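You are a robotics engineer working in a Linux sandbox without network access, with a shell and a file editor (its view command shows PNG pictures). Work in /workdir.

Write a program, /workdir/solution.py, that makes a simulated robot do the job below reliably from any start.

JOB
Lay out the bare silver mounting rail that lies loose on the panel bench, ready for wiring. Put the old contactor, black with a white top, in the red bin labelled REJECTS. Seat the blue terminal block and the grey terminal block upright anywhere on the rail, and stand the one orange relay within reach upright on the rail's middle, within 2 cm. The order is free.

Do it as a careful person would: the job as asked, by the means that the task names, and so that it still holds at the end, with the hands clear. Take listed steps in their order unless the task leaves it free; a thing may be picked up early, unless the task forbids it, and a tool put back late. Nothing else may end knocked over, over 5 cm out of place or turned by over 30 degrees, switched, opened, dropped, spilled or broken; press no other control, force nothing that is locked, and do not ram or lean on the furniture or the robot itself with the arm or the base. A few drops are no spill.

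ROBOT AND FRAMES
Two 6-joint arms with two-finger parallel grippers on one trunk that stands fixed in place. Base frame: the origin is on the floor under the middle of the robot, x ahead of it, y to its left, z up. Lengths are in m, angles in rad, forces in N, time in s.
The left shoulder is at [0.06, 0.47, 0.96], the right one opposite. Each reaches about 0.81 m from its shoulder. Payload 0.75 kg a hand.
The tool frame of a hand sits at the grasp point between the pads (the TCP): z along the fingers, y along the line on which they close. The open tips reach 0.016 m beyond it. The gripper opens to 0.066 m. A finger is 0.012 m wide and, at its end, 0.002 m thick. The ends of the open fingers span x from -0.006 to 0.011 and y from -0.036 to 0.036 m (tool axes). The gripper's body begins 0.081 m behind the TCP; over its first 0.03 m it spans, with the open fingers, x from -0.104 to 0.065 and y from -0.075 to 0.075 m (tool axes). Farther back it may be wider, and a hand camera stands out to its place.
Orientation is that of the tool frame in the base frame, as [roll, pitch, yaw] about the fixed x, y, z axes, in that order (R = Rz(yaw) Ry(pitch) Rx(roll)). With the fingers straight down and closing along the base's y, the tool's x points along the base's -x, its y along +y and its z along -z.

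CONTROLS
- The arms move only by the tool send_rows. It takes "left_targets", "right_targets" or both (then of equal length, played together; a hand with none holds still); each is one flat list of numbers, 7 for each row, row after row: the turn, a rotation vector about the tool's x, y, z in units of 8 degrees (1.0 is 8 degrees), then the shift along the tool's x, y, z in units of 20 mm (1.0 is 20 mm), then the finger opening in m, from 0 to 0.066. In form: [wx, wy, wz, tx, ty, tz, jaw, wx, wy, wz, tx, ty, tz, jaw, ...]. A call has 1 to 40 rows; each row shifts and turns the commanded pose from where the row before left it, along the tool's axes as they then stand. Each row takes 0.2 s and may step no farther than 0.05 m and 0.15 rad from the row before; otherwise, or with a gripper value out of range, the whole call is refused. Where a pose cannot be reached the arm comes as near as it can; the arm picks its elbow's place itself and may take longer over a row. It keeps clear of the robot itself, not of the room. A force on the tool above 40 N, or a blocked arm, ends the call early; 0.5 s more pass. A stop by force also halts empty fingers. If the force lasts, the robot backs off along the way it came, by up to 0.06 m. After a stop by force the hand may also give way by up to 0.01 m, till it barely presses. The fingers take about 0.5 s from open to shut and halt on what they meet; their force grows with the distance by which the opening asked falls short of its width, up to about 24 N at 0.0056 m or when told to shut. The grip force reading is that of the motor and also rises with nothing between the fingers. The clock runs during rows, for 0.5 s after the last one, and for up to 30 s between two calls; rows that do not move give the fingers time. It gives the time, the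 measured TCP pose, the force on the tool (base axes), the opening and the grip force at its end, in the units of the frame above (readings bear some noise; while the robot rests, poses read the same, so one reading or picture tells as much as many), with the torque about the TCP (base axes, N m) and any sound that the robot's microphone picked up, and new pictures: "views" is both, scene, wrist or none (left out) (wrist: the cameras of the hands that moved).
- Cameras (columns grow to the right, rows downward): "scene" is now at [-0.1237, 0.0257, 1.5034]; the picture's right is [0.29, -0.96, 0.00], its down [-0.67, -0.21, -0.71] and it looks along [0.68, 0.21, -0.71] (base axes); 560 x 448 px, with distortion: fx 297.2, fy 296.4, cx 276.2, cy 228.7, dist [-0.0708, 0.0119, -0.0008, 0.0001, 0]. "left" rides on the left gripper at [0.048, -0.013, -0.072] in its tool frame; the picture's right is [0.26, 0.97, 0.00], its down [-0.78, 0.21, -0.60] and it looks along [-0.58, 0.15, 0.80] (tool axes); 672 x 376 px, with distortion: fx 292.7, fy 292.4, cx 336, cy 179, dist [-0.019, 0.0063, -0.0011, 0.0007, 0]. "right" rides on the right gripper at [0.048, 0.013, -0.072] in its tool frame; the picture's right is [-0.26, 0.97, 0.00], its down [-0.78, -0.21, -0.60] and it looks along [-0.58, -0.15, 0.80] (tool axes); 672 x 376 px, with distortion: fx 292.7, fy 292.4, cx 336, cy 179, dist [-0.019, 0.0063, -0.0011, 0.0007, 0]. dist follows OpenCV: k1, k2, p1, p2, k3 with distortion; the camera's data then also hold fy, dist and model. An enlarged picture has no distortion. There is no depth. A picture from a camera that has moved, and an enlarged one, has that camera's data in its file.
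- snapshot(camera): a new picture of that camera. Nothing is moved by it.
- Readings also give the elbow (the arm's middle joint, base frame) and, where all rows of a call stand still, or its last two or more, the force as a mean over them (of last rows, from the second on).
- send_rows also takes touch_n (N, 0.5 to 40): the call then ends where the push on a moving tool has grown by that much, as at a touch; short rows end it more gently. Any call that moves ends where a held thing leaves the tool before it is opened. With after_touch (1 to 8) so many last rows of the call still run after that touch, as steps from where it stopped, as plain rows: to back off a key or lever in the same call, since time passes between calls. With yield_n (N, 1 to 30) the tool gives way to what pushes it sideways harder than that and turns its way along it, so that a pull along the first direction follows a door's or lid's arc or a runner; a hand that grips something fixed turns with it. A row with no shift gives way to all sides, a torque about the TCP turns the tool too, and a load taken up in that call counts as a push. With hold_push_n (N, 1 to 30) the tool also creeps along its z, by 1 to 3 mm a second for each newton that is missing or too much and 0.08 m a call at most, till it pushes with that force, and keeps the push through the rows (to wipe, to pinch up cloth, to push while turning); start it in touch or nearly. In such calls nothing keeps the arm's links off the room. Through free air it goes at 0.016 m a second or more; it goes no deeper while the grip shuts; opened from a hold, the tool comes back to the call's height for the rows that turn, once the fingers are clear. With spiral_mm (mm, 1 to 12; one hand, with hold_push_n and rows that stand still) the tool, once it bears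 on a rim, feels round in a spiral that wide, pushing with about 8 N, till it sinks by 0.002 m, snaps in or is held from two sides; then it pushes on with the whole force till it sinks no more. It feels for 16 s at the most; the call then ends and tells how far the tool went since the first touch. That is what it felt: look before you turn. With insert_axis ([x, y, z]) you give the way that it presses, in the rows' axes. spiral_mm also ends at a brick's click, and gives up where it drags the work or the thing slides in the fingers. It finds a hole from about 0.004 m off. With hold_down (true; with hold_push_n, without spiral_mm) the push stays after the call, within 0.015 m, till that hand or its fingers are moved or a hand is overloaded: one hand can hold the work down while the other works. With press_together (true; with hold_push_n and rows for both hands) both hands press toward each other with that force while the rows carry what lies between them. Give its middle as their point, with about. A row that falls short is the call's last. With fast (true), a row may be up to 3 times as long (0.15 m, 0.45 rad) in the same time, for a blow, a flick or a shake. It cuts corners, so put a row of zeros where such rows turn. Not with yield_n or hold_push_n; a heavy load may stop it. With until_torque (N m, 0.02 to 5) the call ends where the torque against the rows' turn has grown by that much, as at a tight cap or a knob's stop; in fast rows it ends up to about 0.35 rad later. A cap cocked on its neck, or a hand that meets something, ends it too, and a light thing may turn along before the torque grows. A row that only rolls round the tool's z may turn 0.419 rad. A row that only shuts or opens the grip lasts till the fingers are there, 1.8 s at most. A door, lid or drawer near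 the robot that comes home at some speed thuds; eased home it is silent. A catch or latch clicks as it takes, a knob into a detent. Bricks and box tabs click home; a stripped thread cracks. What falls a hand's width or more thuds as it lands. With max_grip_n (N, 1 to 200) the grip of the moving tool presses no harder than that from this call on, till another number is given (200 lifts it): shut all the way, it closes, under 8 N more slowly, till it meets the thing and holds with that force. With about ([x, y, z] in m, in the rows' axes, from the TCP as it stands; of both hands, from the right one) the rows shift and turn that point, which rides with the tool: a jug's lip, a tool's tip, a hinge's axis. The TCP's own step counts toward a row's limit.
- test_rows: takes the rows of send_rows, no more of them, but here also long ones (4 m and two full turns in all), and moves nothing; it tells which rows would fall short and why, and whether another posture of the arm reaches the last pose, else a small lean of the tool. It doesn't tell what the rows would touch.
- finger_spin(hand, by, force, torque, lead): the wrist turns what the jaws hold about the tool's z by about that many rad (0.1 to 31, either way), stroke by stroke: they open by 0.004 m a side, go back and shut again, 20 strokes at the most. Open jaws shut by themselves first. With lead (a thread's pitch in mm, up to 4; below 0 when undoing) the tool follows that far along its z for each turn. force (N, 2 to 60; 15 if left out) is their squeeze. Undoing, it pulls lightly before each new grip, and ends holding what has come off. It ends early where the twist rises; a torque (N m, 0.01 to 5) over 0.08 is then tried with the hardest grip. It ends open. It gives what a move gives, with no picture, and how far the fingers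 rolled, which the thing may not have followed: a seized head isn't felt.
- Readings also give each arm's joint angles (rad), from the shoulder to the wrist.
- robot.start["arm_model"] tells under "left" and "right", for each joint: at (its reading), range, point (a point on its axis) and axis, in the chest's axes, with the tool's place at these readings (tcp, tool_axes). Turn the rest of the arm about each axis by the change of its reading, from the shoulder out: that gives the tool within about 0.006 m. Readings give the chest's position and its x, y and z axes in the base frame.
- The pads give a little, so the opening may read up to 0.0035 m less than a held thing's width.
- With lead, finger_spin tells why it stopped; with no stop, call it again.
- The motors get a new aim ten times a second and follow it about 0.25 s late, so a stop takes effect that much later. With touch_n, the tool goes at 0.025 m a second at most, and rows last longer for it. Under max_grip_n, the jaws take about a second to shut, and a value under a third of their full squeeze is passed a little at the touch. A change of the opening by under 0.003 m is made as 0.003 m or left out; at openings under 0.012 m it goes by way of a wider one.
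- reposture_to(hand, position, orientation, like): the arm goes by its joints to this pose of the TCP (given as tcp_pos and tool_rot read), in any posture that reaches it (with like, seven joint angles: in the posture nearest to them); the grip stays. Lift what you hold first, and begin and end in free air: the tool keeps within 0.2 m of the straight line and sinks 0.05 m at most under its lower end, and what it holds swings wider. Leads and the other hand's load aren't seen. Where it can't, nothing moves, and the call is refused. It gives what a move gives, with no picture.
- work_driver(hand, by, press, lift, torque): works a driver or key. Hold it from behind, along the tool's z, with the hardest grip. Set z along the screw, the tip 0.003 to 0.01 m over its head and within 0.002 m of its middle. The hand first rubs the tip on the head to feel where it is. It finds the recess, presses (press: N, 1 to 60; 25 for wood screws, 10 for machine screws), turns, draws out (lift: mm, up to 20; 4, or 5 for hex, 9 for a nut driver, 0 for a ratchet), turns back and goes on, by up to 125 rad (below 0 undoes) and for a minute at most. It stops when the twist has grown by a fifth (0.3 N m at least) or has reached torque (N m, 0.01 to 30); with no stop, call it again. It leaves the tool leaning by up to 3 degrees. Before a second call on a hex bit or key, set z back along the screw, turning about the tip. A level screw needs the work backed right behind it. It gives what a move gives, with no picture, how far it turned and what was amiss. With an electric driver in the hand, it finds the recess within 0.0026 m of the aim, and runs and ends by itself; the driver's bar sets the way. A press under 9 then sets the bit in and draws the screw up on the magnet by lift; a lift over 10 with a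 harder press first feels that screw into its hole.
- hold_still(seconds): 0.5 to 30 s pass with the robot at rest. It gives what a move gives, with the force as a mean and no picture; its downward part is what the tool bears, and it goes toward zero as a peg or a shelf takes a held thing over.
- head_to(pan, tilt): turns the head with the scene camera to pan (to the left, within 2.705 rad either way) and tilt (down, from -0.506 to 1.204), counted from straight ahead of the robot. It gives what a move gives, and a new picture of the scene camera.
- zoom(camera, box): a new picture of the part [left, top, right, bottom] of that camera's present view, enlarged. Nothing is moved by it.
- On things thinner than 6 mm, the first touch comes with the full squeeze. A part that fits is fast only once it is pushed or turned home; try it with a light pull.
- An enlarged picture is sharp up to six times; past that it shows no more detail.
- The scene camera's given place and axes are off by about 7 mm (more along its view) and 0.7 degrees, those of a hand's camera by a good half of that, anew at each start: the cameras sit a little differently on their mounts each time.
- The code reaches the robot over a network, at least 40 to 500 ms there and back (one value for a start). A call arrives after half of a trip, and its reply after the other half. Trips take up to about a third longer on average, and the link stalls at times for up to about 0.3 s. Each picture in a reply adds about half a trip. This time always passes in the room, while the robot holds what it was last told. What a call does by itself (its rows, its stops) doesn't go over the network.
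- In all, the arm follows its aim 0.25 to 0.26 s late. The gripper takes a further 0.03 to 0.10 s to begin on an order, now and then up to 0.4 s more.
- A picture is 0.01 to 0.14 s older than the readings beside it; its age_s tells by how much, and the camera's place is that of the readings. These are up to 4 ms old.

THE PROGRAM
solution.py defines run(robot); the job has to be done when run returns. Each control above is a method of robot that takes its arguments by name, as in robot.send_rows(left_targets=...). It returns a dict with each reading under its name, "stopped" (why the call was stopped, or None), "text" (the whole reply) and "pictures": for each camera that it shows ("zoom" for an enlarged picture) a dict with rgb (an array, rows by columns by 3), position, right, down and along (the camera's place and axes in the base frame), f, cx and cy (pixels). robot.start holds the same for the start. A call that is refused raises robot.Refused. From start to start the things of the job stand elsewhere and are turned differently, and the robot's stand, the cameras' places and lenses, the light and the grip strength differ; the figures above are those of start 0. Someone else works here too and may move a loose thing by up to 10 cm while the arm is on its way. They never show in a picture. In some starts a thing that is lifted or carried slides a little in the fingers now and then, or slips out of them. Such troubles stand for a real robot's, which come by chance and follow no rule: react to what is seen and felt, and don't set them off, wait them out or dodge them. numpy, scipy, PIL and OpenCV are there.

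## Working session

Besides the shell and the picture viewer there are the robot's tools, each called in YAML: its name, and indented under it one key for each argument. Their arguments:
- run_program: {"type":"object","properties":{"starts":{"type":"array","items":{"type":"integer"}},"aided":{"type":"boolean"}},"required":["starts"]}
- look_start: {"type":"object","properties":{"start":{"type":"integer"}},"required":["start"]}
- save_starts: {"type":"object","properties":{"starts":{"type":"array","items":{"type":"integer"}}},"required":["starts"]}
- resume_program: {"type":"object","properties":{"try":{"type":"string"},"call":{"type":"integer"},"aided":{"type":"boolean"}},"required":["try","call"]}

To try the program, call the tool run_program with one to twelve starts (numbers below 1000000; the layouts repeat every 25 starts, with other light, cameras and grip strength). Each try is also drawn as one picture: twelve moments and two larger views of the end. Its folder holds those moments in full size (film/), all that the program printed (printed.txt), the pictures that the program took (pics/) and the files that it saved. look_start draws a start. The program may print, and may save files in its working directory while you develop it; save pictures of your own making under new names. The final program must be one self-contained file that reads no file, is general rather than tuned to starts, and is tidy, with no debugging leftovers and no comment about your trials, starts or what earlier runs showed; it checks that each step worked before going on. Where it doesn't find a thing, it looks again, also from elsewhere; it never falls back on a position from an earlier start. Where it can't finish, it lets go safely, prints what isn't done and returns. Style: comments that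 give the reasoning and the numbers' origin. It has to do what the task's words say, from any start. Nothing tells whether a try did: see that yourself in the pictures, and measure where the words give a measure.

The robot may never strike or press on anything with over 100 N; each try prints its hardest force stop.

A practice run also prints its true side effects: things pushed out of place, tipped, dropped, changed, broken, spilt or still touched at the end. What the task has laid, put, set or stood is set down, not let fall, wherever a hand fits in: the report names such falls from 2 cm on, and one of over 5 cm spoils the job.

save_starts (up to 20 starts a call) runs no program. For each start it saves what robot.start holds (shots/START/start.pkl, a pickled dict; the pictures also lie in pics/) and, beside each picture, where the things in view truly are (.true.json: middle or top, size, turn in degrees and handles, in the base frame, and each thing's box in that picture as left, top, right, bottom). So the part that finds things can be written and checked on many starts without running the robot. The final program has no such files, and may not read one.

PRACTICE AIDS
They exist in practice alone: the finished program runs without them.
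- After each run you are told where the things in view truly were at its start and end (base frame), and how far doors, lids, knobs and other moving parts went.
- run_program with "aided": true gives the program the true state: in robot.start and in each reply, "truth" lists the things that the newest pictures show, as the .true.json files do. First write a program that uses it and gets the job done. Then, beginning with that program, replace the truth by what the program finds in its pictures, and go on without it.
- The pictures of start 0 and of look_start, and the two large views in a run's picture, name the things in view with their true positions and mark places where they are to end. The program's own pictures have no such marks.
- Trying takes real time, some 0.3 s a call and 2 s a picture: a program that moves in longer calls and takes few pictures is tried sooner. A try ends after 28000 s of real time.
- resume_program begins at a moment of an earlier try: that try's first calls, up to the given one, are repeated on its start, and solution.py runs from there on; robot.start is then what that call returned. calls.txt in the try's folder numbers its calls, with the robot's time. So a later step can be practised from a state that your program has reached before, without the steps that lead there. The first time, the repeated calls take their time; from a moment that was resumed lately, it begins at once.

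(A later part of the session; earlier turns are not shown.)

```bash
cd /workdir && cat src/1_shapes.py src/2_vision.py
```

```text
"""Lay out a mounting rail: contactor into the rejects bin, relay and two terminal blocks onto the rail.

How it works
- Every part is known by its shape and colours. Its pose is found by laying the shape's outline on
  the colour edges of a picture.
- The scene camera gives a map of the bench. The arms' readings are millimetres and degrees off, so
  close to the work the hand camera finds the hand itself in that map, and the last steps of a grasp
  or a set-down go by what it sees.
- A planner picks hand, grasp and goal so that the arm reaches and the hand stays clear. What one
  grasp cannot do (too far, or fallen over) is done by way of a free spot on the bench.
- After each move the bench is surveyed anew, and the next move follows from what is seen.

Units are m and rad; poses are 4 x 4 matrices in the base frame.
"""
from collections import namedtuple
from functools import lru_cache

import cv2
import numpy as np
from numpy.linalg import inv, norm
from scipy.spatial import ConvexHull
from scipy.spatial.transform import Rotation

# ---------------------------------------------------------------- geometry

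UP = np.array([0.0, 0.0, 1.0])
FINGERS_DOWN = np.diag([-1.0, 1.0, -1.0])
DEG = np.pi / 180


def turn(vector):
    return Rotation.from_rotvec(np.asarray(vector, float)).as_matrix()


def turn_vector(matrix):
    return Rotation.from_matrix(matrix[..., :3, :3]).as_rotvec()


def pose_of(place=(0, 0, 0), axes=np.eye(3)):
    pose = np.eye(4)
    pose[:3, :3], pose[:3, 3] = axes, place
    return pose


def shifted(pose, by):
    return pose_of(by) @ pose


def carry(pose, points):
    """Points given in the frame of a pose (or of a stack of poses), in the base frame."""
    pose = np.asarray(pose)
    if pose.ndim == 2:
        return np.asarray(points) @ pose[:3, :3].T + pose[:3, 3]
    return np.asarray(points) @ pose[:, :3, :3].transpose(0, 2, 1) + pose[:, None, :3, 3]


def angle_between(a, b):
    return norm(turn_vector(a[:3, :3].T @ b[:3, :3]))


def lean_of(pose):
    """Angle between a thing's own up and the vertical."""
    return np.arccos(np.clip(pose[..., 2, 2], -1, 1))


def levelled(pose, up=UP):
    """A thing's axes, turned the least that makes one of them parallel to up."""
    axes = pose[:3, :3]
    nearest = max([*axes.T, *-axes.T], key=lambda axis: axis @ up)
    return Rotation.align_vectors([up], [nearest])[0].as_matrix() @ axes


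def wrap(angle):
    return (angle + np.pi) % (2 * np.pi) - np.pi


def ramp(value, zero, one):
    return np.clip((value - zero) / (one - zero), 0, 1)


def tool_axes(heading, tilt, roll=0.0):
    """Fingers down, then swung by tilt toward heading. With tilt > 0 the hand camera is underneath."""
    return Rotation.from_euler("ZYX", [heading, -tilt, roll]).as_matrix() @ FINGERS_DOWN


# ---------------------------------------------------------------- shapes

BLUE, ORANGE, RED, LIGHT, DARK, TEAL = range(6)


class Shape:
    """A rigid thing made of convex solids of one paint each.

    Only the first `traced` solids give outline edges; the rest merely hide what is behind them.
    """

    def __init__(self, solids, traced=None):
        self.solids = [np.array(corners, float) for corners, _ in solids]
        self.paints = [paint for _, paint in solids]
        self.faces, ends, edge_paints = [], [], []
        for index, (corners, paint) in enumerate(zip(self.solids, self.paints)):
            planes = ConvexHull(corners).equations
            planes = planes[np.unique(np.round(planes, 5) + 0.0, axis=0, return_index=True)[1]]
            self.faces.append(planes)
            if traced is None or index < traced:
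                # Two corners that share two faces are the ends of an edge.
                on = (np.abs(corners @ planes[:, :3].T + planes[:, 3]) < 1e-6).astype(int)
                pairs = np.argwhere(np.triu(on @ on.T >= 2, 1))
                ends.extend(corners[pairs])
                edge_paints.extend([paint] * len(pairs))
        self.edges, self.edge_paints = np.array(ends), np.array(edge_paints)
        self.corners = np.concatenate(self.solids)
        self.middle = (self.corners.min(0) + self.corners.max(0)) / 2
        self.radius = norm(self.corners - self.middle, axis=1).max()
        # Points along the edges, for clearance tests.
        self.frame = np.unique(np.round(np.concatenate(
            [np.linspace(a, b, int(norm(b - a) / 0.015) + 2) for a, b in self.edges]), 3), axis=0)


def both(value):
    return -value, value


def box(xs, ys, zs):
    return [(x, y, z) for x in xs for y in ys for z in zs]


def bevelled(x, y, bevel, z):
    """The corners of a level rectangle with its four corners cut off."""
    return [(a * (x - cut), b * (y - bevel + cut), z)
            for a in (1, -1) for b in (1, -1) for cut in (0, bevel)]


def block_shape(paint):
    return Shape([(box(both(0.028), both(0.008), (0, 0.0276))
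                   + box(both(0.016), both(0.008), (0.0437,)), paint)])


def rail_shape():
    """A 35 x 7.5 mm top-hat rail that lies on its web, so things stand on its two flanges."""
    def strips(ys, zs, paint):
        return [(box(both(0.0997), side * np.array(ys), zs), paint) for side in (1, -1)]

    # From outside its shiny walls mirror the mat, so they count as mat and give no outline.
    return Shape([(box(both(0.0997), both(0.0122), (0, 0.001)), LIGHT)]
                 + strips((0.0118, 0.0124), (0.001, 0.0062), LIGHT) + strips((0.0118, 0.0175), (0.0062, 0.0072), LIGHT)
                 + strips((0.0124, 0.0132), (0, 0.0062), TEAL), traced=5)


def bin_shape():
    """Two side walls, back, floor, the low front lip (toward -y) and the hook at the back."""
    profile = [(0.0803, 0), (0.0803, 0.069), (-0.0616, 0.069), (-0.0879, 0.031), (-0.0803, 0)]
    solids = [[(side * x, y, z) for x in (0.0685, 0.0725) for y, z in profile] for side in (1, -1)]
    solids += [box(both(0.0725), (0.0755, 0.0803), (0, 0.069)),
               box(both(0.0725), both(0.0803), (0, 0.003)),
               [(x, y + wall, z) for x in both(0.0725) for y, z in profile[3:] for wall in (0, 0.004)],
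               box(both(0.0596), (0.0803, 0.0905), (0.058, 0.0685))]
    return Shape([(corners, RED) for corners in solids])


@lru_cache(maxsize=None)
def finger_shape(opening):
    """Both fingers in the tool frame: their last 31 mm exactly, the rest as a generous hull."""
    tip = ((-0.0009, 0.0091), (0.0, 0.001), (0.0161,))
    waist = ((-0.012, 0.0152), (0.0031, 0.0152), (-0.015,))
    root = ((-0.024, 0.030), (0.004, 0.036), (-0.048, -0.064))
    return Shape([([(x, side * (opening / 2 + y), z) for x, y, z in box(*a) + box(*b)], DARK)
                  for a, b in ((tip, waist), (waist, root)) for side in (1, -1)], traced=2)


# The parts' dimensions, measured from enlarged pictures. Each origin is the middle of the foot.
SHAPES = {
    "bin": bin_shape(),
    "blue block": block_shape(BLUE),
    "contactor": Shape([
        (box(both(0.022), both(0.0368), (0, 0.0504)), DARK),
        (box(both(0.022), both(0.0205), (0.0504, 0.0785)), LIGHT)]),
    "relay": Shape([
        (bevelled(0.0175, 0.0175, 0.0005, 0) + bevelled(0.0175, 0.0175, 0.0005, 0.0106), DARK),
        (bevelled(0.0175, 0.0175, 0.003, 0.0106) + bevelled(0.0175, 0.0175, 0.003, 0.052)
         + bevelled(0.0151, 0.0151, 0.003, 0.0542), ORANGE)]),
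    "rail": rail_shape(),
    "grey block": block_shape(LIGHT),
}
BASES = {"contactor": "bin", "relay": "rail", "grey block": "rail", "blue block": "rail"}    # where each goes
BENCH_Z = 0.86        # height of the panel bench's top
RAIL_TOP = 0.0075     # the flanges, above the bench
BIN_FLOOR = 0.003     # the bin's floor, above the bench

# The ways a thing can rest: the turn from upright, and after which turn about the vertical it
# looks the same again. Upright comes first.
Rest = namedtuple("Rest", "axes period")
UPRIGHT, ON_Y, ON_X, UPENDED = (turn(v) for v in
                                ((0, 0, 0), (np.pi / 2, 0, 0), (0, np.pi / 2, 0), (np.pi, 0, 0)))
OBLONG_RESTS = [Rest(UPRIGHT, np.pi), Rest(ON_Y, 2 * np.pi), Rest(ON_X, 2 * np.pi), Rest(UPENDED, np.pi)]
RESTS = {
    "bin": [Rest(UPRIGHT, 2 * np.pi)],
    "rail": [Rest(UPRIGHT, np.pi)],
    "relay": [Rest(UPRIGHT, np.pi / 2), Rest(ON_Y, 2 * np.pi), Rest(UPENDED, np.pi / 2)],
    "contactor": OBLONG_RESTS, "blue block": OBLONG_RESTS, "grey block": OBLONG_RESTS,
}


def resting(name, axes, x, y, level=BENCH_Z):
    """The pose of a thing with these axes, its middle over (x, y) and its lowest point at level."""
    shape = SHAPES[name]
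    middle = axes @ shape.middle
    return pose_of((x - middle[0], y - middle[1], level - (shape.corners @ axes[2]).min()), axes)


def middle_of(name, pose):
    return carry(pose, SHAPES[name].middle)


def lowest_of(name, pose):
    return carry(pose, SHAPES[name].corners)[:, 2].min()


# ---------------------------------------------------------------- pictures

BENCH_RGB = np.array([92.0, 155.0, 152.0])    # the bench mat in neutral light: the white balance


class View:
    """An undistorted picture with its camera, and for each paint a map (0..1) of where it shows."""

    def __init__(self, picture, close=False):
        self.close = close       # from a hand, whose own shade may dim the paints
        self.focal = np.array([picture["f"], picture.get("fy", picture["f"])], float)
        self.centre = np.array([picture["cx"], picture["cy"]], float)
        left, _, right = np.linalg.svd(
            np.column_stack([picture["right"], picture["down"], picture["along"]]))
        self.pose = pose_of(picture["position"], left @ right)
        rgb = np.asarray(picture["rgb"])
        if "dist" in picture:
            lens = np.array([[self.focal[0], 0, self.centre[0]],
                             [0, self.focal[1], self.centre[1]], [0, 0, 1]])
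            rgb = cv2.undistort(rgb, lens, np.asarray(picture["dist"], float))
        self.size = np.array(rgb.shape[1::-1])
        rgb = cv2.GaussianBlur(rgb.astype(np.float32), (0, 0), 0.6)
        green, blue = self.tints(rgb)
        mat = (green > 0.27) & (green < 1.0) & (np.abs(blue) < 0.25) & (rgb[..., 1] > 70)
        if mat.mean() > 0.02:
            rgb = (rgb * (BENCH_RGB / np.median(rgb[mat], axis=0))).astype(np.float32)
        self.rgb = rgb
        # After balancing, (green, blue) is about (0.5, 0) for the mat, (0, 0) for grey, (1.6, 0.9)
        # for blue, (-0.5, -1.3) for orange and (-2, -0.5) for red; the ramps lie in between.
        # In the bin, white turns pink (green -0.45) and black a dim red.
        green, blue = self.tints(rgb)
        bright = rgb.max(2)
        red = ramp(green, -0.7, -1.0) * (ramp(bright, 35, 55) if close else ramp(bright, 70, 90))
        self.paints = np.array([
            ramp(blue, 0.25, 0.45) * ramp(bright, 45, 70),
            ramp(blue, -0.3, -0.5) * ramp(green, 0.05, -0.15) * ramp(green, -1.15, -0.9)
            * ramp(bright, 60, 90),
            red,
            ramp(green, 0.36, 0.22) * ramp(green, -0.7, -0.5) * ramp(np.abs(blue), 0.32, 0.2)
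            * (ramp(bright, 30, 45) if close else ramp(bright, 65, 90)),
            ramp(bright, 85, 60) * (1 - red),
            ramp(green, 0.24, 0.36) * ramp(np.abs(blue), 0.3, 0.18) * ramp(bright, 60, 85),
        ], np.float32)

    @staticmethod
    def tints(rgb):
        """Log ratios green/red and blue/green, which shading leaves alone."""
        logs = np.log(rgb + 4)
        return logs[..., 1] - logs[..., 0], logs[..., 2] - logs[..., 1]

    def project(self, points):
        local = (np.asarray(points) - self.pose[:3, 3]) @ self.pose[:3, :3]
        return local[..., :2] / np.maximum(local[..., 2:], 1e-3) * self.focal + self.centre, local[..., 2]

    def rays(self, pixels):
        flat = (np.asarray(pixels, float) - self.centre) / self.focal
        return np.concatenate([flat, np.ones(flat.shape[:-1] + (1,))], -1) @ self.pose[:3, :3].T

    def at_height(self, pixels, z):
        """Where the pixels' rays come down to height z (far away, for rays that never do)."""
        rays = self.rays(pixels)
        return self.pose[:3, 3] + rays * ((z - self.pose[2, 3]) / np.minimum(rays[..., 2:], -1e-3))

    def shows(self, pixels, border=0):
        return ((pixels >= border) & (pixels <= self.size - 1 - border)).all(-1)

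    def paint_at(self, paints, pixels):
        """The share of the given paints at the nearest pixels."""
        column, row = np.moveaxis(np.clip(np.rint(pixels), 0, self.size - 1).astype(int), -1, 0)
        return self.paints[paints, row, column]

    def first_hits(self, pixels, things):
        """Depth, paint and index of the thing that each pixel would show (inf, -1, -1 for none)."""
        rays = self.rays(pixels)
        units = rays / norm(rays, axis=1)[:, None]
        depth = np.full(len(rays), np.inf)
        paint, owner = np.full((2, len(rays)), -1)
        for index, (shape, pose) in enumerate(things):
            to_middle = carry(pose, shape.middle) - self.pose[:3, 3]
            near = np.flatnonzero(to_middle @ to_middle - (units @ to_middle) ** 2 < shape.radius ** 2)
            if not len(near):
                continue
            eye = (self.pose[:3, 3] - pose[:3, 3]) @ pose[:3, :3]
            local = rays[near] @ pose[:3, :3]
            for planes, solid_paint in zip(shape.faces, shape.paints):
                rate = local @ planes[:, :3].T
                rate[np.abs(rate) < 1e-12] = 1e-12
                crossing = -(planes[:, :3] @ eye + planes[:, 3]) / rate
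                enter = np.where(rate < 0, crossing, -np.inf).max(1)
                leave = np.where(rate > 0, crossing, np.inf).min(1)
                hit = (enter > 0) & (enter < leave) & (enter < depth[near])
                depth[near[hit]], paint[near[hit]], owner[near[hit]] = enter[hit], solid_paint, index
        return depth, paint, owner


def sample(image, pixels):
    return cv2.remap(image, pixels.astype(np.float32), None, cv2.INTER_LINEAR,
                     borderMode=cv2.BORDER_REPLICATE)


# ---------------------------------------------------------------- laying shapes on pictures
# A "thing" below is a pair (shape, pose).

# Points of a shape where its paint ends, their pixels and outward normals, the paint, and whether
# what lies behind is another thing of the same paint.
Outline = namedtuple("Outline", "points pixels normals paints alike")


def outline(view, things, index, spacing=4):
    """The visible outline of one of the things, a point every few pixels; None if nothing shows."""
    shape, pose = things[index]
    ends, depth = view.project(carry(pose, shape.edges))
    counts = np.minimum(norm(ends[:, 0] - ends[:, 1], axis=1) / spacing, 120).astype(int)
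    counts[depth.max(1) < 0.02] = 0
    edge = np.repeat(np.arange(len(counts)), counts)
    share = (np.arange(len(edge)) - (np.cumsum(counts) - counts)[edge] + 0.5) / counts[edge]
    along = shape.edges[edge, 1] - shape.edges[edge, 0]
    points = shape.edges[edge, 0] + share[:, None] * along
    pixels, depth = view.project(carry(pose, points))
    keep = view.shows(pixels, 4) & (depth > 0.02)
    keep[keep] = view.first_hits(pixels[keep], things)[0] > depth[keep] - 0.0004
    if not keep.any():
        return None
    points, pixels, paints = points[keep], pixels[keep], shape.edge_paints[edge[keep]]
    tangents = view.project(carry(pose, points + 0.01 * along[keep]))[0] - pixels
    normals = tangents[:, ::-1] * (-1, 1) / norm(tangents, axis=1)[:, None]
    # Look close by and a little farther out on both sides: the thing's paint must fill just one.
    probes = pixels + np.array([0.3, 2.3, -0.3, -2.3])[:, None, None] * normals
    _, seen, owner = (v.reshape(4, -1) for v in view.first_hits(probes.reshape(-1, 2), things))
    own = (seen == paints) & (owner == index)
    keep = (own[0] == own[1]) & (own[2] == own[3]) & (own[0] != own[2])
    if not keep.any():
        return None
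    normals[own[0]] *= -1
    alike = np.where(own[0], seen[3], seen[1]) == paints
    return Outline(points[keep], pixels[keep], normals[keep], paints[keep], alike[keep])


def find_edges(view, line, reach):
    """For each outline point, how far out (pixels, within reach) the edge lies, and if there is one."""
    side = 6                                                  # half pixels averaged on either side
    steps = np.arange(-2 * reach - side, 2 * reach + side + 1) / 2
    inner = np.arange(side, len(steps) - side)
    probes = line.pixels[:, None] + steps[:, None] * line.normals[:, None]

    def drop(profile):
        total = np.cumsum(np.insert(profile, 0, 0, axis=1), axis=1)
        return (total[:, inner] - total[:, inner - side]
                - total[:, inner + side + 1] + total[:, inner + 1]) / side

    strength = np.zeros((len(probes), len(inner)))
    for paint in np.unique(line.paints):
        rows = line.paints == paint
        strength[rows] = drop(sample(view.paints[paint], probes[rows]))
    if reach <= 4:
        # Labels reach up to some edges; there it is enough that the mat begins.
        strength = np.maximum(strength, -0.8 * drop(sample(view.paints[TEAL], probes)))
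    rows = line.alike | view.close
    if rows.any():
        # With like paint on both sides only a step in brightness tells, so trust it close by alone.
        contrast = np.abs(drop(np.log(sample(view.rgb, probes[rows]).mean(2) + 20)))
        strength[rows] = np.maximum(strength[rows] * ~line.alike[rows, None],
                                    0.75 * contrast / (contrast + 0.06) * (np.abs(steps[inner]) <= 4))
    best = np.argmax(strength - 0.15 * np.abs(steps[inner]) / reach, axis=1)
    found = strength[np.arange(len(best)), best] > 0.5
    offsets = steps[inner][best]
    for _ in range(2):
        # To a fraction of a pixel: where the colour is half way between its two sides.
        across = offsets[:, None] + np.arange(-2.5, 2.6, 0.5)
        colours = sample(view.rgb, line.pixels[:, None] + across[..., None] * line.normals[:, None])
        colours = colours - colours[:, -2:].mean(1, keepdims=True)
        inside = colours[:, :2].mean(1, keepdims=True)
        share = np.clip((colours * inside).sum(2) / ((inside ** 2).sum(2) + 1), 0, 1)
        offsets = offsets + np.clip(share.sum(1) / 2 - 2.75, -1, 1)
    return offsets, found & view.shows(line.pixels + offsets[:, None] * line.normals, 3)


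def agreement(view, things, index):
    """How well a thing's outline and filling match the picture (0..1), and on how many points."""
    line = outline(view, things, index)
    if line is None:
        return 0.0, 0
    offsets, found = find_edges(view, line, 3)
    good = found & (np.abs(offsets) < 1.5)
    # Where the same paint goes on beyond the outline, a missing edge counts only half.
    mute = ~good & (view.paint_at(line.paints, line.pixels + 3 * line.normals) > 0.5) \
        & (view.paint_at(line.paints, line.pixels - 2 * line.normals) > 0.5)
    score = good.sum() / (len(good) - 0.5 * mute.sum())
    low, high = line.pixels.min(0), line.pixels.max(0)
    grid = np.stack(np.meshgrid(*np.linspace(low, high, 16).T), -1).reshape(-1, 2)
    _, paint, owner = view.first_hits(grid, things)
    if (owner == index).any():
        # Labels and screws cover up to half of a part.
        score *= ramp(view.paint_at(paint[owner == index], grid[owner == index]).mean(), 0.2, 0.5)
    return float(score), len(good)


def best_shift(view, line, radius, stride=2):
    """The shift within radius (pixels) that best lays an outline on its paint, and its score."""
    span = np.arange(-(radius // stride), radius // stride + 1) * stride
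    shifts = np.stack(np.meshgrid(span, span), -1).reshape(-1, 2)
    every = slice(None, None, len(line.pixels) // 60 + 1)
    pixels, normals, paints = line.pixels[every, None], line.normals[every, None], line.paints[every, None]
    gap = 1.0 + stride
    inside, outside = pixels - gap * normals + shifts, pixels + gap * normals + shifts
    scores = (np.maximum(view.paint_at(paints, inside) - view.paint_at(paints, outside), 0)
              * view.shows(outside)).mean(0)
    best = np.argmax(scores - 0.05 * norm(shifts, axis=1) / radius)
    return shifts[best], scores[best]


def fit(view, things, play, reaches=(10, 6, 3, 3), used=None, riding=(), pivot=None, shift=None):
    """Adjust poses till the outlines lie on the picture's edges; returns the things, adjusted.

    play maps a thing's index, or "camera", to how far it may be off: three shifts and three turns,
    in the base frame's axes. The camera (view.pose, changed in place) turns about pivot, and the
    riding things go with it. Only the used things' edges count. shift, in pixels, is a first guess
    of where they lie. Each round seeks the edges within its reach and solves by Gauss-Newton, with
    Cauchy weights against stray edges.
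    """
    things, first, first_camera = list(things), list(things), view.pose
    keys = list(play)
    spread = np.concatenate([play[key] for key in keys])
    change = np.zeros(len(spread))
    used = [k for k in range(len(things)) if k not in riding] if used is None else used
    pivot = first_camera[:3, 3] if pivot is None else pivot

    def moved(pose, about, by):
        return pose_of(about + by[:3], turn(by[3:])) @ pose_of(-about) @ pose

    for reach in reaches if shift is None else (None, *reaches):
        matches = []
        for index in used:
            line = outline(view, things, index)
            if line is not None and reach is None:
                matches.append((index, line.points, line.normals, line.pixels + shift))
            elif line is not None:
                offsets, found = find_edges(view, line, reach)
                edges = line.pixels + offsets[:, None] * line.normals
                matches.append((index, line.points[found], line.normals[found], edges[found]))
        for _ in range(4):
            matrix, pull = np.diag(spread ** -2), -change / spread ** 2
            for index, points, normals, edges in matches:
                pose = things[index][1]
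                points = carry(pose, points)
                pixels, depth = view.project(points)
                misses = ((edges - pixels) * normals).sum(1)
                slope = np.column_stack([normals * view.focal, -(normals * (pixels - view.centre)).sum(1)])
                slope = slope / depth[:, None] @ view.pose[:3, :3].T
                jacobian = np.zeros((len(misses), len(keys), 6))
                if index in play:
                    jacobian[:, keys.index(index)] = np.hstack([slope, np.cross(points - pose[:3, 3], slope)])
                if "camera" in play:
                    slot = keys.index("camera")
                    arm = points - pivot - change[6 * slot:6 * slot + 3]
                    jacobian[:, slot] = -np.hstack([slope, np.cross(arm, slope)])
                jacobian = jacobian.reshape(len(misses), len(spread))
                # Points of one edge share their error, so each counts as a fraction of a measurement.
                weights = np.full(len(misses), 0.02) if reach is None \
                    else (0.5 / reach) / (1 + (4 * misses / reach) ** 2)
                matrix += jacobian.T @ (jacobian * weights[:, None])
                pull += jacobian.T @ (weights * misses)
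            change += np.linalg.solve(matrix, pull)
            for key, by in zip(keys, change.reshape(-1, 6)):
                if key == "camera":
                    view.pose = moved(first_camera, pivot, by)
                    for index in riding:
                        things[index] = first[index][0], moved(first[index][1], pivot, by)
                else:
                    things[key] = first[key][0], moved(first[key][1], first[key][1][:3, 3], by)
    return things


def level_play(shift, spin):
    """Play for a thing that stays on its level, as it rests."""
    return np.array([shift, shift, 1e-6, 1e-6, 1e-6, spin])


def free_play(shift, spin):
    return np.repeat([shift, spin], 3)


# ---------------------------------------------------------------- finding things

# Agreements: one that no other pose would beat, a good match, and the least that is believed.
CLEAN, SURE, LIKELY = 0.93, 0.8, 0.55
KEY_PAINT = {"bin": RED, "blue block": BLUE, "relay": ORANGE,
             "contactor": LIGHT, "rail": LIGHT, "grey block": LIGHT}


def things_of(poses):
    return [(SHAPES[name], pose) for name, pose in poses.items()]


def refine(view, name, pose, others, play=level_play(0.02, 0.3), reaches=(8, 5, 3, 3)):
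    """Fit one thing among the others, which may hide it; returns (score, pose)."""
    things = fit(view, [(SHAPES[name], pose)] + others, {0: play}, reaches, used=[0])
    score, count = agreement(view, things, 0)
    # A sliver proves little: the score fades as less than half of the outline stays unhidden.
    whole = outline(view, things[:1], 0)
    if whole is None or count < 10:
        return 0.0, things[0][1]
    return score * ramp(count / len(whole.points), 0.1, 0.45), things[0][1]


def merit(found):
    """Of a (score, pose). A thing is taken to have fallen over only if that fits clearly better."""
    return -1 if found[1] is None else found[0] - 0.08 * (lean_of(found[1]) > 0.5)


def seeds_for(view, name, others, allowed):
    """Places about 35 mm apart where the thing's paint shows and no other thing accounts for it."""
    shape = SHAPES[name]
    mask = ((view.paints[KEY_PAINT[name]] > 0.5) & (view.rgb.max(2) > 70)).astype(np.uint8)
    if KEY_PAINT[name] == LIGHT:
        # Light patches over 90 mm across (floor, base plate, printer) are none of the parts.
        width = int(0.09 * view.focal[0] / view.project(view.at_height(view.size / 2, BENCH_Z))[1])
        if 3 < width < 120:
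            disc = cv2.getStructuringElement(cv2.MORPH_ELLIPSE, (width, width))
            mask -= cv2.morphologyEx(mask, cv2.MORPH_OPEN, disc) & mask
    mask = cv2.erode(mask, np.ones((3, 3), np.uint8))
    pixels = 2.0 * np.argwhere(mask[::2, ::2])[:, ::-1]
    height = 0.06 if name == "contactor" else shape.middle[2]        # where the key paint is
    places = view.at_height(pixels, BENCH_Z + height)
    keep = allowed(places)
    keep[keep] = view.first_hits(pixels[keep], others)[1] != KEY_PAINT[name]
    places, seeds = places[keep], []
    spacing = 0.08 if name == "bin" else 0.035
    while len(places):
        cells, which, counts = np.unique(np.floor(places[:, :2] / spacing), axis=0,
                                         return_inverse=True, return_counts=True)
        if counts.max() < 3:
            break
        seed = places[which.ravel() == counts.argmax()].mean(0)
        seed = places[norm(places - seed, axis=1) < 1.5 * spacing].mean(0) * 0.5 + seed * 0.5
        seeds.append(seed)
        gone = (norm(places - seed, axis=1) < spacing) | (which.ravel() == counts.argmax())
        places = places[~gone]
    return seeds[:40]


def stands_out(view, name, pose, others):
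    """Whether a match lies within the picture and has mat (or bin) about it, unlike a patch of floor."""
    line = outline(view, [(SHAPES[name], pose)] + others, 0)
    if line is None or view.shows(view.project(carry(pose, SHAPES[name].frame))[0]).mean() < 0.8:
        return False
    beyond = line.pixels + 3 * line.normals
    return (view.paint_at(TEAL, beyond) + view.paint_at(RED, beyond)).mean() > 0.15


def search(view, name, others, allowed):
    """Seek a thing wherever allowed(places) holds, upright first; returns (score, pose)."""
    shape = SHAPES[name]
    seeds = seeds_for(view, name, others, allowed)
    spin = {"rail": 6, "bin": 10}.get(name, 15) * DEG
    best = (0.0, None)
    for rest in RESTS[name]:
        guesses = []
        for seed in seeds:
            scale = view.focal[0] / view.project(seed)[1]                # pixels a metre
            radius = int(scale * (0.06 if name == "bin" else 0.035)) + 2
            for yaw in np.arange(0, rest.period - 1e-6, spin):
                axes = turn(yaw * UP) @ rest.axes
                pose = resting(name, axes, *seed[:2])
                line = outline(view, [(shape, pose)], 0, spacing=3)
                if line is None or len(line.points) < 10:
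                    continue
                shift, score = best_shift(view, line, radius, stride=max(2, radius // 12))
                middle = middle_of(name, pose)
                place = view.at_height(view.project(middle)[0] + shift, middle[2])
                guesses.append((score, resting(name, axes, *place[:2])))
        tried = []
        for score, pose in sorted(guesses, key=lambda guess: -guess[0]):
            if score < 0.2 or len(tried) == 8:
                break
            if any(norm((pose - other)[:3, 3]) < 0.012 and angle_between(pose, other) < 1.5 * spin
                   for other in tried):
                continue
            tried.append(pose)
            found = refine(view, name, pose, others)
            if (merit(found) > merit(best) and allowed(middle_of(name, found[1])[None])[0]
                    and stands_out(view, name, found[1], others)):
                best = found
        if best[0] > CLEAN:
            break
    return best
```

```bash
cd /workdir && cat src/3_bench.py
```

```text
# ---------------------------------------------------------------- the map of the bench

SHOULDERS = {"left": np.array([0.06, 0.47, 0.96]), "right": np.array([0.06, -0.47, 0.96])}
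HEAD_TILT = 0.8          # looks at the bench 0.5 m ahead
CLUTTER_HEIGHT = 0.04    # taken for whatever else lies on the mat (tools, a cable gland, a base plate)

# A grid of places on the bench's plane, and those that an arm's 0.81 m could get to.
CELL = 0.003
GRID = np.stack(np.meshgrid(np.arange(0.1, 1.0, CELL), np.arange(-1.0, 1.1, CELL), BENCH_Z,
                            indexing="ij"), -1)[:, :, 0]
IN_REACH = np.min([norm(GRID - shoulder, axis=2) for shoulder in SHOULDERS.values()], axis=0) < 0.81


class Trouble(Exception):
    """A step did not go as planned."""


def cells_of(points):
    """Grid rows and columns of points, ready for indexing."""
    return tuple(np.clip(np.rint((points[..., k] - GRID[0, 0, k]) / CELL), 0, GRID.shape[k] - 1).astype(np.int32)
                 for k in (0, 1))


def hull_cells(points):
    """The cells within the convex hull of points, seen from above."""
    mask = np.zeros(GRID.shape[:2], np.uint8)
    cv2.fillConvexPoly(mask, cv2.convexHull(np.column_stack(cells_of(points)[::-1])), 1)
    return mask > 0


def distance_to(mask):
    return CELL * cv2.distanceTransform(1 - mask.astype(np.uint8), cv2.DIST_L2, 5)


def mat_cells(view):
    """The cells where the picture shows bare mat, and all of the bench's top that lies between them."""
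    pixels, depth = view.project(GRID)
    bare = (depth > 0) & view.shows(pixels) & (view.paint_at(TEAL, pixels) > 0.5)
    count, labels, stats, _ = cv2.connectedComponentsWithStats((distance_to(~bare) > CELL).astype(np.uint8))
    if count < 2:
        return bare, np.zeros_like(bare)
    return bare, hull_cells(GRID[labels == 1 + stats[1:, cv2.CC_STAT_AREA].argmax()])


class Obstacles:
    """What stands on the bench, taken as columns from the bench up to each solid's top."""

    def __init__(self, poses, clutter):
        layers = {BENCH_Z + CLUTTER_HEIGHT: clutter}
        for name, pose in poses.items():
            for solid in SHAPES[name].solids:
                corners = carry(pose, solid)
                top = np.ceil(corners[:, 2].max() / 0.002) * 0.002
                layers[top] = hull_cells(corners) | layers.get(top, False)
        self.layers = [(top, distance_to(mask)) for top, mask in layers.items() if mask.any()]

    def gap(self, points, above=0.0):
        """Each point's distance to the nearest column that reaches higher than above; 0.1 at most."""
        cells, heights = cells_of(points), points[..., 2].astype(np.float32)
        squares = np.full(heights.shape, 0.01, np.float32)
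        for top, distances in self.layers:
            if top > above:
                squares = np.minimum(squares, distances[cells] ** 2 + np.maximum(heights - np.float32(top), 0) ** 2)
        return np.sqrt(squares)


class Bench:
    """Where the things are, as the scene camera sees them. A thing in a hand is not in the map."""

    def __init__(self, robot):
        self.robot = robot
        self.poses = {}
        self.pan = robot.start["head pan, tilt"][0]
        self.top = np.zeros(GRID.shape[:2], bool)
        self.clutter = np.zeros(GRID.shape[:2], bool)
        self.scene = None

    def obstacles(self, without=None):
        return Obstacles(self.others(without), self.clutter)

    def others(self, name):
        return {other: pose for other, pose in self.poses.items() if other != name}

    def turn_head(self, pan):
        self.scene = View(self.robot.head_to(pan=float(pan), tilt=HEAD_TILT)["pictures"]["scene"])

    def aim(self):
        """Find the bench's top and face the part of it that is within reach."""
        for pan in (self.pan, 0.7, -0.7):
            self.turn_head(pan)
            self.top |= mat_cells(self.scene)[1]
            if (self.top & IN_REACH).sum() * CELL ** 2 > 0.1:
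                break
        if not (self.top & IN_REACH).any():
            raise Trouble("the bench is not in sight")
        middle = GRID[self.top & IN_REACH].mean(0) - self.scene.pose[:3, 3]
        self.pan = np.arctan2(middle[1], middle[0])
        self.turn_head(self.pan)
        self.top = hull_cells(GRID[self.top | mat_cells(self.scene)[1]])

    def enlarged(self, points):
        """A new scene picture, enlarged to the part that shows these points."""
        pixels = np.clip(self.scene.project(points)[0], 0, self.scene.size)
        low, high = np.maximum(pixels.min(0) - 8, 0), np.minimum(pixels.max(0) + 8, self.scene.size)
        return View(self.robot.zoom(camera="scene", box=[int(v) for v in (*low, *high)])["pictures"]["zoom"])

    def overview(self):
        places = GRID[self.top & IN_REACH]
        return self.enlarged(np.concatenate([places, places + 0.08 * UP]))

    def level_under(self, name, pose):
        """The height of what a thing at this place must be resting on."""
        if name in ("bin", "rail"):
            return BENCH_Z
        if "bin" in self.poses:
            x, y, _ = carry(inv(self.poses["bin"]), middle_of(name, pose))
            if abs(x) < 0.07 and abs(y) < 0.08:
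                return BENCH_Z + BIN_FLOOR
        if "rail" in self.poses:
            x, y, _ = carry(inv(self.poses["rail"]) @ pose, SHAPES[name].frame).T
            if ((np.abs(x) < 0.097) & (np.abs(y) < 0.013)).any() or (y.min() < 0 < y.max() and abs(x.mean()) < 0.1):
                return BENCH_Z + RAIL_TOP
        return BENCH_Z

    def settle(self, view, name, pose):
        """Fit a thing near this pose, resting on whatever lies there; returns (score, pose)."""
        others = things_of(self.others(name))
        score, pose = refine(view, name, pose, others)
        rise = self.level_under(name, pose) - lowest_of(name, pose)
        if abs(rise) > 0.001:
            # Slide it along the line of sight, which leaves its picture as it is.
            middle = middle_of(name, pose)
            place = view.at_height(view.project(middle)[0], middle[2] + rise)
            score, pose = refine(view, name, shifted(pose, place - middle), others)
        return score, pose

    def seek(self, view, name, around=None):
        """Search the bench within reach, or only near a place; returns (score, pose)."""
        region = IN_REACH & (distance_to(self.top) < 0.012)
        if around is not None:
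            region &= norm(GRID - around, axis=2) < 0.2
        score, pose = search(view, name, things_of(self.others(name)), lambda places: region[cells_of(places)])
        return (score, pose) if pose is None else self.settle(view, name, pose)

    def update(self, view, names, anywhere=True, least=LIKELY):
        """Find the named things in a picture: where they were, else nearby, else anywhere."""
        scores, sought_among = {}, {}
        for _ in range(2):         # twice, as a half hidden thing matches only once its screen is known
            for name in names:
                last = self.poses.get(name)
                best = (0.0, None) if last is None else self.settle(view, name, last)
                if best[0] < CLEAN and sought_among.get(name) != set(self.others(name)):
                    sought_among[name] = set(self.others(name))
                    if last is not None:
                        nearby = self.seek(view, name, last[:3, 3])
                        best = nearby if merit(nearby) > merit(best) + 0.03 else best
                    if best[0] < LIKELY and anywhere:
                        best = max(best, self.seek(view, name), key=merit)
                scores[name] = best[0]
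                if best[0] > least:
                    self.poses[name] = best[1]
        return scores

    def glance(self):
        """Bring the map up to date with an arm in the picture: what it hides stays as it was."""
        return self.update(self.overview(), list(self.poses), anywhere=False, least=SURE)

    def survey(self):
        """Map the bench, with the arms out of the picture."""
        view = self.overview()
        scores = self.update(view, list(SHAPES))
        for name in [name for name in self.poses if scores[name] < SURE]:
            # A weak match gets a second chance, enlarged further.
            around = middle_of(name, self.poses[name]) + np.array(box(*[both(SHAPES[name].radius + 0.04)] * 2, [0]))
            scores[name] = max(scores[name], self.update(self.enlarged(around), [name], anywhere=False)[name])
            if scores[name] <= LIKELY:
                del self.poses[name]
        self.find_clutter(view)
        return scores

    def missing(self):
        return [name for name in SHAPES if name not in self.poses]

    def find_clutter(self, view):
        """Clutter is what is neither mat nor a known thing, and over 12 mm wide (unlike scratches)."""
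        bare, top = mat_cells(view)
        known = ~top
        for name, pose in self.poses.items():
            known |= hull_cells(view.at_height(view.project(carry(pose, SHAPES[name].corners))[0], BENCH_Z))
        unknown = ~bare & (distance_to(known) > 0.008)
        self.clutter = unknown & (distance_to(distance_to(~unknown) > 0.007) < 0.01)

    def is_done(self, name):
        """Whether a part is where the job wants it, with some room to spare."""
        if name not in self.poses or BASES[name] not in self.poses:
            return False
        pose = inv(self.poses[BASES[name]]) @ self.poses[name]
        x, y, _ = np.abs(middle_of(name, pose))
        if name == "contactor":
            return x < 0.055 and y < 0.065 and lowest_of(name, pose) < 0.015
        if lean_of(pose) > 10 * DEG or pose[2, 3] < RAIL_TOP / 2:
            return False
        if name == "relay":
            return x < 0.014 and y < 0.008
        return x < 0.091 and y < 0.012 and abs(pose[0, 0]) < np.sin(30 * DEG)
```

```bash
cd /workdir && sed -n 1,260p src/4_hand.py
```

```text
# ---------------------------------------------------------------- arms and hands

UPPER_ARM, FOREARM, WRIST_TO_TCP = 0.306, 0.300, 0.2       # from the robot's arm model
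FULL_REACH = 0.597       # shoulder to wrist, just short of a straight elbow
EASY_REACH = 0.57        # not exceeded on the way; beyond it the force reading grows fast (see stairs)
MOST_BEND = 2.1          # of the wrist, whose end is at 2.2
OPEN = 0.066
NARROWEST_HOLD = 0.009   # fingers that read less hold nothing: the thinnest part is 16 mm
CARRY_STEP, FREE_STEP, FINE_STEP = 0.02, 0.03, 0.008        # longest shift in one row
HIGH = 1.08              # at this height the hand passes over everything, however it leans
FEWEST_POINTS = 14       # of outline (one every 4 pixels), for a thing to serve as a landmark
TRAVEL_GAP = 0.035       # kept from all things on the way; more than the map's and arms' errors

# The soft joints stick: each moves only while its command leads it by enough. For the arm's swing,
# shoulder and elbow, these are first guesses of the leads at which they move backward and forward;
# every move measures them anew. The shoulder bears most, and its band spans 30 mm at the tool.
BREAKAWAY = np.array([[-0.003, -0.04, -0.014], [0.003, 0.0, 0.004]])
WIDEST_BAND = np.array([0.014, 0.07, 0.026])
MOST_LEAD = np.array([0.04, 0.11, 0.05])
TAKE_UP = np.array([0.006, 0.014, 0.008])       # change of lead in one row; fits the row's 0.05 m
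SAG = {"contactor": np.array([0, 0.02, 0.008])}             # under its 4 N; the other parts weigh little
STRETCHED = 1.05         # elbow angle (wrist 0.525 m out) below which friction alone may read over 30 N


class Slipped(Trouble):
    """The held thing has left the fingers."""


def skin(xs, ys, zs):
    """Points on the surface of a box, at most 18 mm apart."""
    grid = np.array(box(*(np.linspace(low, high, int((high - low) / 0.018) + 2) for low, high in (xs, ys, zs))))
    return grid[((grid == grid.min(0)) | (grid == grid.max(0))).any(1)]


# The gripper in the tool frame, from the given spans and from pictures of it: housing, side bracket,
# wrist, and the camera (wide enough for either hand's).
HAND_BODY = np.concatenate([
    skin(both(0.025), both(0.08), (-0.11, -0.075)),
    skin((-0.115, -0.06), both(0.025), (-0.145, -0.095)),
    skin((-0.06, 0.025), both(0.03), (-0.17, -0.12)),
    skin((0.042, 0.066), both(0.025), (-0.092, -0.068))])


def hand_gaps(tools, opening, obstacles):
    """For a stack of tool poses, the least room about the fingers and about the gripper's body."""
    fingers = carry(tools, np.concatenate([
        np.linspace(*solid.reshape(2, -1, 3)[:, :4], 3).reshape(-1, 3) for solid in finger_shape(opening).solids]))
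    body = carry(tools, HAND_BODY)
    # Height is known best, so fingertips may come closer to the bench than to a thing. The body's
    # points are sparse and its size is less sure, hence its 8 mm of allowance.
    return (np.minimum(obstacles.gap(fingers), 3 * (fingers[..., 2] - BENCH_Z - 0.0015)).min(1),
            np.minimum(obstacles.gap(body), body[..., 2] - BENCH_Z).min(1) - 0.008)


def backed(tools, distance):
    """Tool poses drawn back along the fingers."""
    return tools @ pose_of((0, 0, -distance))


def along(path, places):
    """Poses at fractional indices of a path."""
    index = np.minimum(places.astype(int), len(path) - 2)
    hops, shares = inv(path[index]) @ path[index + 1], (places - index)[:, None]
    hops[:, :3, :3], hops[:, :3, 3] = turn(shares * turn_vector(hops)), shares * hops[:, :3, 3]
    return path[index] @ hops


def spread(lengths, shares):
    """The fractional indices at which a path with hops of these lengths has run these shares."""
    marks = np.concatenate([[0], np.cumsum(lengths + 1e-9)])
    return np.interp(shares * marks[-1], marks, np.arange(len(marks)))


def paced(path, step):
    """Poses a row apart along a path, from its start on, setting off and arriving gently."""
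    hops = inv(path[:-1]) @ path[1:]
    # A turn of 0.11 rad counts as one step, which keeps within the 0.15 rad allowed.
    lengths = np.maximum(norm(hops[:, :3, 3], axis=1) / step, norm(turn_vector(hops), axis=1) / 0.11)
    count = int(lengths.sum()) + 3
    speeds = np.minimum(np.minimum(np.arange(count + 1), count + 1 - np.arange(count + 1)) / 3, 1)
    return along(path, spread(lengths, np.cumsum(speeds) / speeds.sum()))


class Hand:
    """One arm. Its poses are those of the real hand in the bench's map, not the readings."""

    def __init__(self, robot, side, bench):
        self.robot, self.side, self.bench = robot, side, bench
        self.shoulder = SHOULDERS[side]
        sign = np.sign(self.shoulder[1])
        # Parked, the arm is out of the scene camera's way; the gate leads there round the shoulder.
        self.gate = pose_of((0.38, 0.47 * sign, 1.14), FINGERS_DOWN)
        self.parking = pose_of((0.2, 0.77 * sign, 1.14), tool_axes(65 * DEG * sign, 0))
        self.error = np.eye(4)       # from reading to map, in axes that turn with the arm
        self.opening = OPEN
        self.held = None             # name of the thing in the fingers
        self.grip = None             # its pose in the tool frame
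        self.breakaway = BREAKAWAY.copy()
        self.note(robot.start)
        self.mount = inv(self.reading) @ View(robot.start["pictures"][side]).pose
        self.anchor()

    def note(self, reply):
        self.reading = pose_of(reply[f"{self.side}_tcp_pos"],
                               Rotation.from_euler("xyz", reply[f"{self.side}_tool_rot"]).as_matrix())
        self.width = reply[f"{self.side}_width"]
        self.joints = reply[f"{self.side}_joint angles"]

    # ------------------------------------------------------------ readings, map and reach

    def arm_frames(self, tools):
        """Frames at the TCP whose x points away from the shoulder; the arm's sag is steady in them."""
        outward = np.arctan2(tools[..., 1, 3] - self.shoulder[1], tools[..., 0, 3] - self.shoulder[0])
        frames = tools.copy()
        frames[..., :3, :3] = turn(outward[..., None] * UP)
        return frames

    @property
    def pose(self):
        frame = self.arm_frames(self.reading)
        return frame @ self.error @ inv(frame) @ self.reading

    def readings_for(self, tools):
        """The inverse of pose. The frames depend on the answer, so it takes a few rounds."""
        readings = tools
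        for _ in range(3):
            frames = self.arm_frames(readings)
            readings = frames @ inv(self.error) @ inv(frames) @ tools
        return readings

    def wrist_of(self, tools):
        """From the shoulder to the wrist, as the readings will have it."""
        return backed(self.readings_for(tools), WRIST_TO_TCP)[..., :3, 3] - self.shoulder

    def within_reach(self, tools, reach=FULL_REACH):
        """The poses, each drawn level toward the shoulder as far as it takes to reach it."""
        wrist = self.wrist_of(tools)
        most = np.sqrt(np.maximum(np.minimum(reach, FULL_REACH) ** 2 - wrist[..., 2] ** 2, 0))[..., None]
        tools = tools.copy()
        tools[..., :2, 3] -= wrist[..., :2] * np.maximum(1 - most / norm(wrist[..., :2], axis=-1, keepdims=True), 0)
        return tools

    def raised(self, pose, height):
        """The pose at least this high. An arm that is stretched already swings up and stretches no more."""
        return self.within_reach(shifted(pose, max(height - pose[2, 3], 0) * UP),
                                 max(norm(self.wrist_of(pose)), EASY_REACH))

    def arm_angles(self, readings):
        """Swing to the left, and downward pitch of shoulder and elbow, for poses as they are read."""
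        x, y, z = np.moveaxis(backed(readings, WRIST_TO_TCP)[..., :3, 3] - self.shoulder, -1, 0)
        cosine = (x * x + y * y + z * z - UPPER_ARM ** 2 - FOREARM ** 2) / (2 * UPPER_ARM * FOREARM)
        elbow = np.arccos(np.clip(cosine, -1, 1))
        rise = np.arctan2(z, np.hypot(x, y)) + np.arctan2(FOREARM * np.sin(elbow), UPPER_ARM + FOREARM * np.cos(elbow))
        return np.stack([np.arctan2(y, x), -rise, elbow], -1)

    def forearm(self, swing, shoulder, elbow):
        """The frame at the wrist whose x lies along the forearm."""
        return (pose_of(self.shoulder, turn(swing * UP) @ turn((0, shoulder, 0)))
                @ pose_of((UPPER_ARM, 0, 0), turn((0, elbow, 0))) @ pose_of((FOREARM, 0, 0)))

    def wrist_angles(self, tools):
        """Roll, bend and spin of the wrist for a stack of poses."""
        readings = self.readings_for(tools)
        swing, shoulder, elbow = self.arm_angles(readings).T
        forearms = Rotation.from_euler("ZY", np.column_stack([swing, shoulder + elbow]))
        return (forearms.inv() * Rotation.from_matrix(readings[:, :3, :3] @ turn((0, -np.pi / 2, 0)))).as_euler("XYX").T

    def wrist_allows(self, tools):
        """Whether each pose is short of the joints' ends (3.05 and 2.2 rad) and of a straight wrist."""
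        roll, bend, spin = np.abs(self.wrist_angles(tools))
        return (roll < 2.2) & (bend > 0.2) & (bend < MOST_BEND) & (spin < 2.9)

    def glide(self, start, end):
        """Close poses from start to end, within reach and never through the wrist's dead angle.

        Where the wrist cannot swing the leaning hand round, the fingers point more nearly down midway.
        """
        ends = np.array([start, end])
        angles = Rotation.from_matrix(ends[:, :3, :3] @ FINGERS_DOWN).as_euler("ZYX") * (1, -1, 1)
        about = self.arm_angles(ends)[:, 0] - self.wrist_angles(ends)[2]
        angles[:, 0] = about + wrap(angles[:, 0] - about)
        count = int(max(norm((end - start)[:3, 3]) / 0.01, np.abs(angles[1] - angles[0]).max() / 0.05)) + 2
        midway = np.minimum(3 * (0.5 - np.abs(np.linspace(-0.5, 0.5, count))), 1)
        reach = np.maximum(np.linspace(*norm(self.wrist_of(ends), axis=1), count), EASY_REACH)
        for easing in (0, 0.5, 1):
            eased = np.linspace(*angles, count) * (1 - easing * midway[:, None] * (0, 1, 1))
            path = self.within_reach(np.array([pose_of(place, tool_axes(*three)) for place, three in
                                               zip(np.linspace(*ends[:, :3, 3], count), eased)]), reach)
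            if self.wrist_allows(path).all() or not self.wrist_allows(ends).all():
                break
        return path

    def stairs(self, path, rise):
        """Split a path of readings into legs that the stretched arm can follow.

        When shoulder and elbow move in opposite senses, their friction adds up in the force reading,
        and a nearly straight arm magnifies it past the 40 N at which moves stop. So there they take
        turns, the one that lifts going first: the hand strays upward only, by rise at the most.
        """
        angles = self.arm_angles(path)
        _, shoulder, elbow = np.diff(angles, axis=0).T
        stretched = np.flatnonzero(np.minimum(angles[:-1, 2], angles[1:, 2]) < STRETCHED)
        if np.abs(elbow * (shoulder * elbow < 0))[stretched].sum() < 0.005:
            return [path]
        first, last = stretched[0], stretched[-1] + 1
        lifts = (FOREARM * np.maximum(np.abs(elbow), 2 * np.abs(shoulder)))[first:last]
        landings = first + spread(lifts, np.linspace(0, 1, int(lifts.sum() / rise) + 2))
        legs, half = [path[:first + 1]], max(last - first, 4)
        for stair in zip(landings, landings[1:]):
            piece = along(path, np.linspace(*stair, 2 * half + 1))
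            angles = self.arm_angles(piece)
            change = angles[-1, 1:] - angles[0, 1:]
            angles[:, 1:] = angles[0, 1:] + change * np.clip(np.linspace(0, 2, len(piece))[:, None] - (change > 0), 0, 1)
            piece[:, :3, 3] = [self.forearm(*three)[:3, 3] for three in angles] + WRIST_TO_TCP * piece[:, :3, 2]
            legs += [piece[:half + 1], piece[half:]]
        return [leg for leg in legs + [path[last:]] if len(leg) > 1]

    def led(self, reading, lead):
        """The pose with swing, shoulder and elbow turned on by lead, and the wrist kept off its end."""
        angles = self.arm_angles(reading)
        hand = inv(self.forearm(*angles)) @ reading
        excess = max(np.arccos(np.clip(hand[0, 2], -1, 1)) - MOST_BEND, 0)
        eased = pose_of(axes=turn(excess / np.sin(MOST_BEND + excess) * np.cross(hand[:3, 2], (1, 0, 0))))
        return self.forearm(*angles + lead) @ eased @ hand

    @property
    def lead(self):
        return wrap(self.arm_angles(self.command) - self.arm_angles(self.reading))

    # ------------------------------------------------------------ moving

    def anchor(self):
        """Rows count from the commanded pose, which no reading tells. So command one that holds the arm still."""
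        self.command = self.led(self.reading, self.breakaway.mean(0))
        try:
            self.note(self.robot.reposture_to(
                hand=self.side, position=self.command[:3, 3].tolist(), like=list(self.joints),
                orientation=Rotation.from_matrix(self.command[:3, :3]).as_euler("xyz").tolist()))
        except self.robot.Refused:
            self.command = self.reading        # off by the joints' give at most, which the moves learn

    def send(self, commands, **options):
        """Play commanded poses, one a row; returns the last reply."""
        for first in range(0, len(commands), 40):              # the most rows in a call
            poses = np.array([self.command, *commands[first:first + 40]])
            hops = inv(poses[:-1]) @ poses[1:]
            rows = np.column_stack([turn_vector(hops) / (8 * DEG), hops[:, :3, 3] / 0.02, [self.opening] * len(hops)])
            try:
                reply = self.robot.send_rows(**{f"{self.side}_targets": rows.ravel().tolist()}, **options)
            except self.robot.Refused as refusal:
                raise Trouble(f"the {self.side} arm refused a move ({refusal})") from refusal
            self.note(reply)
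            # A row out of reach ends the call too. The joints' give accounts for 0.07 m at the most.
            cut_short = (reply["stopped"] or "out of reach" in reply["text"]
                         or norm((poses[-1] - self.reading)[:3, 3]) > 0.09)
            self.command = poses[-1]
            if cut_short:
                self.anchor()
```

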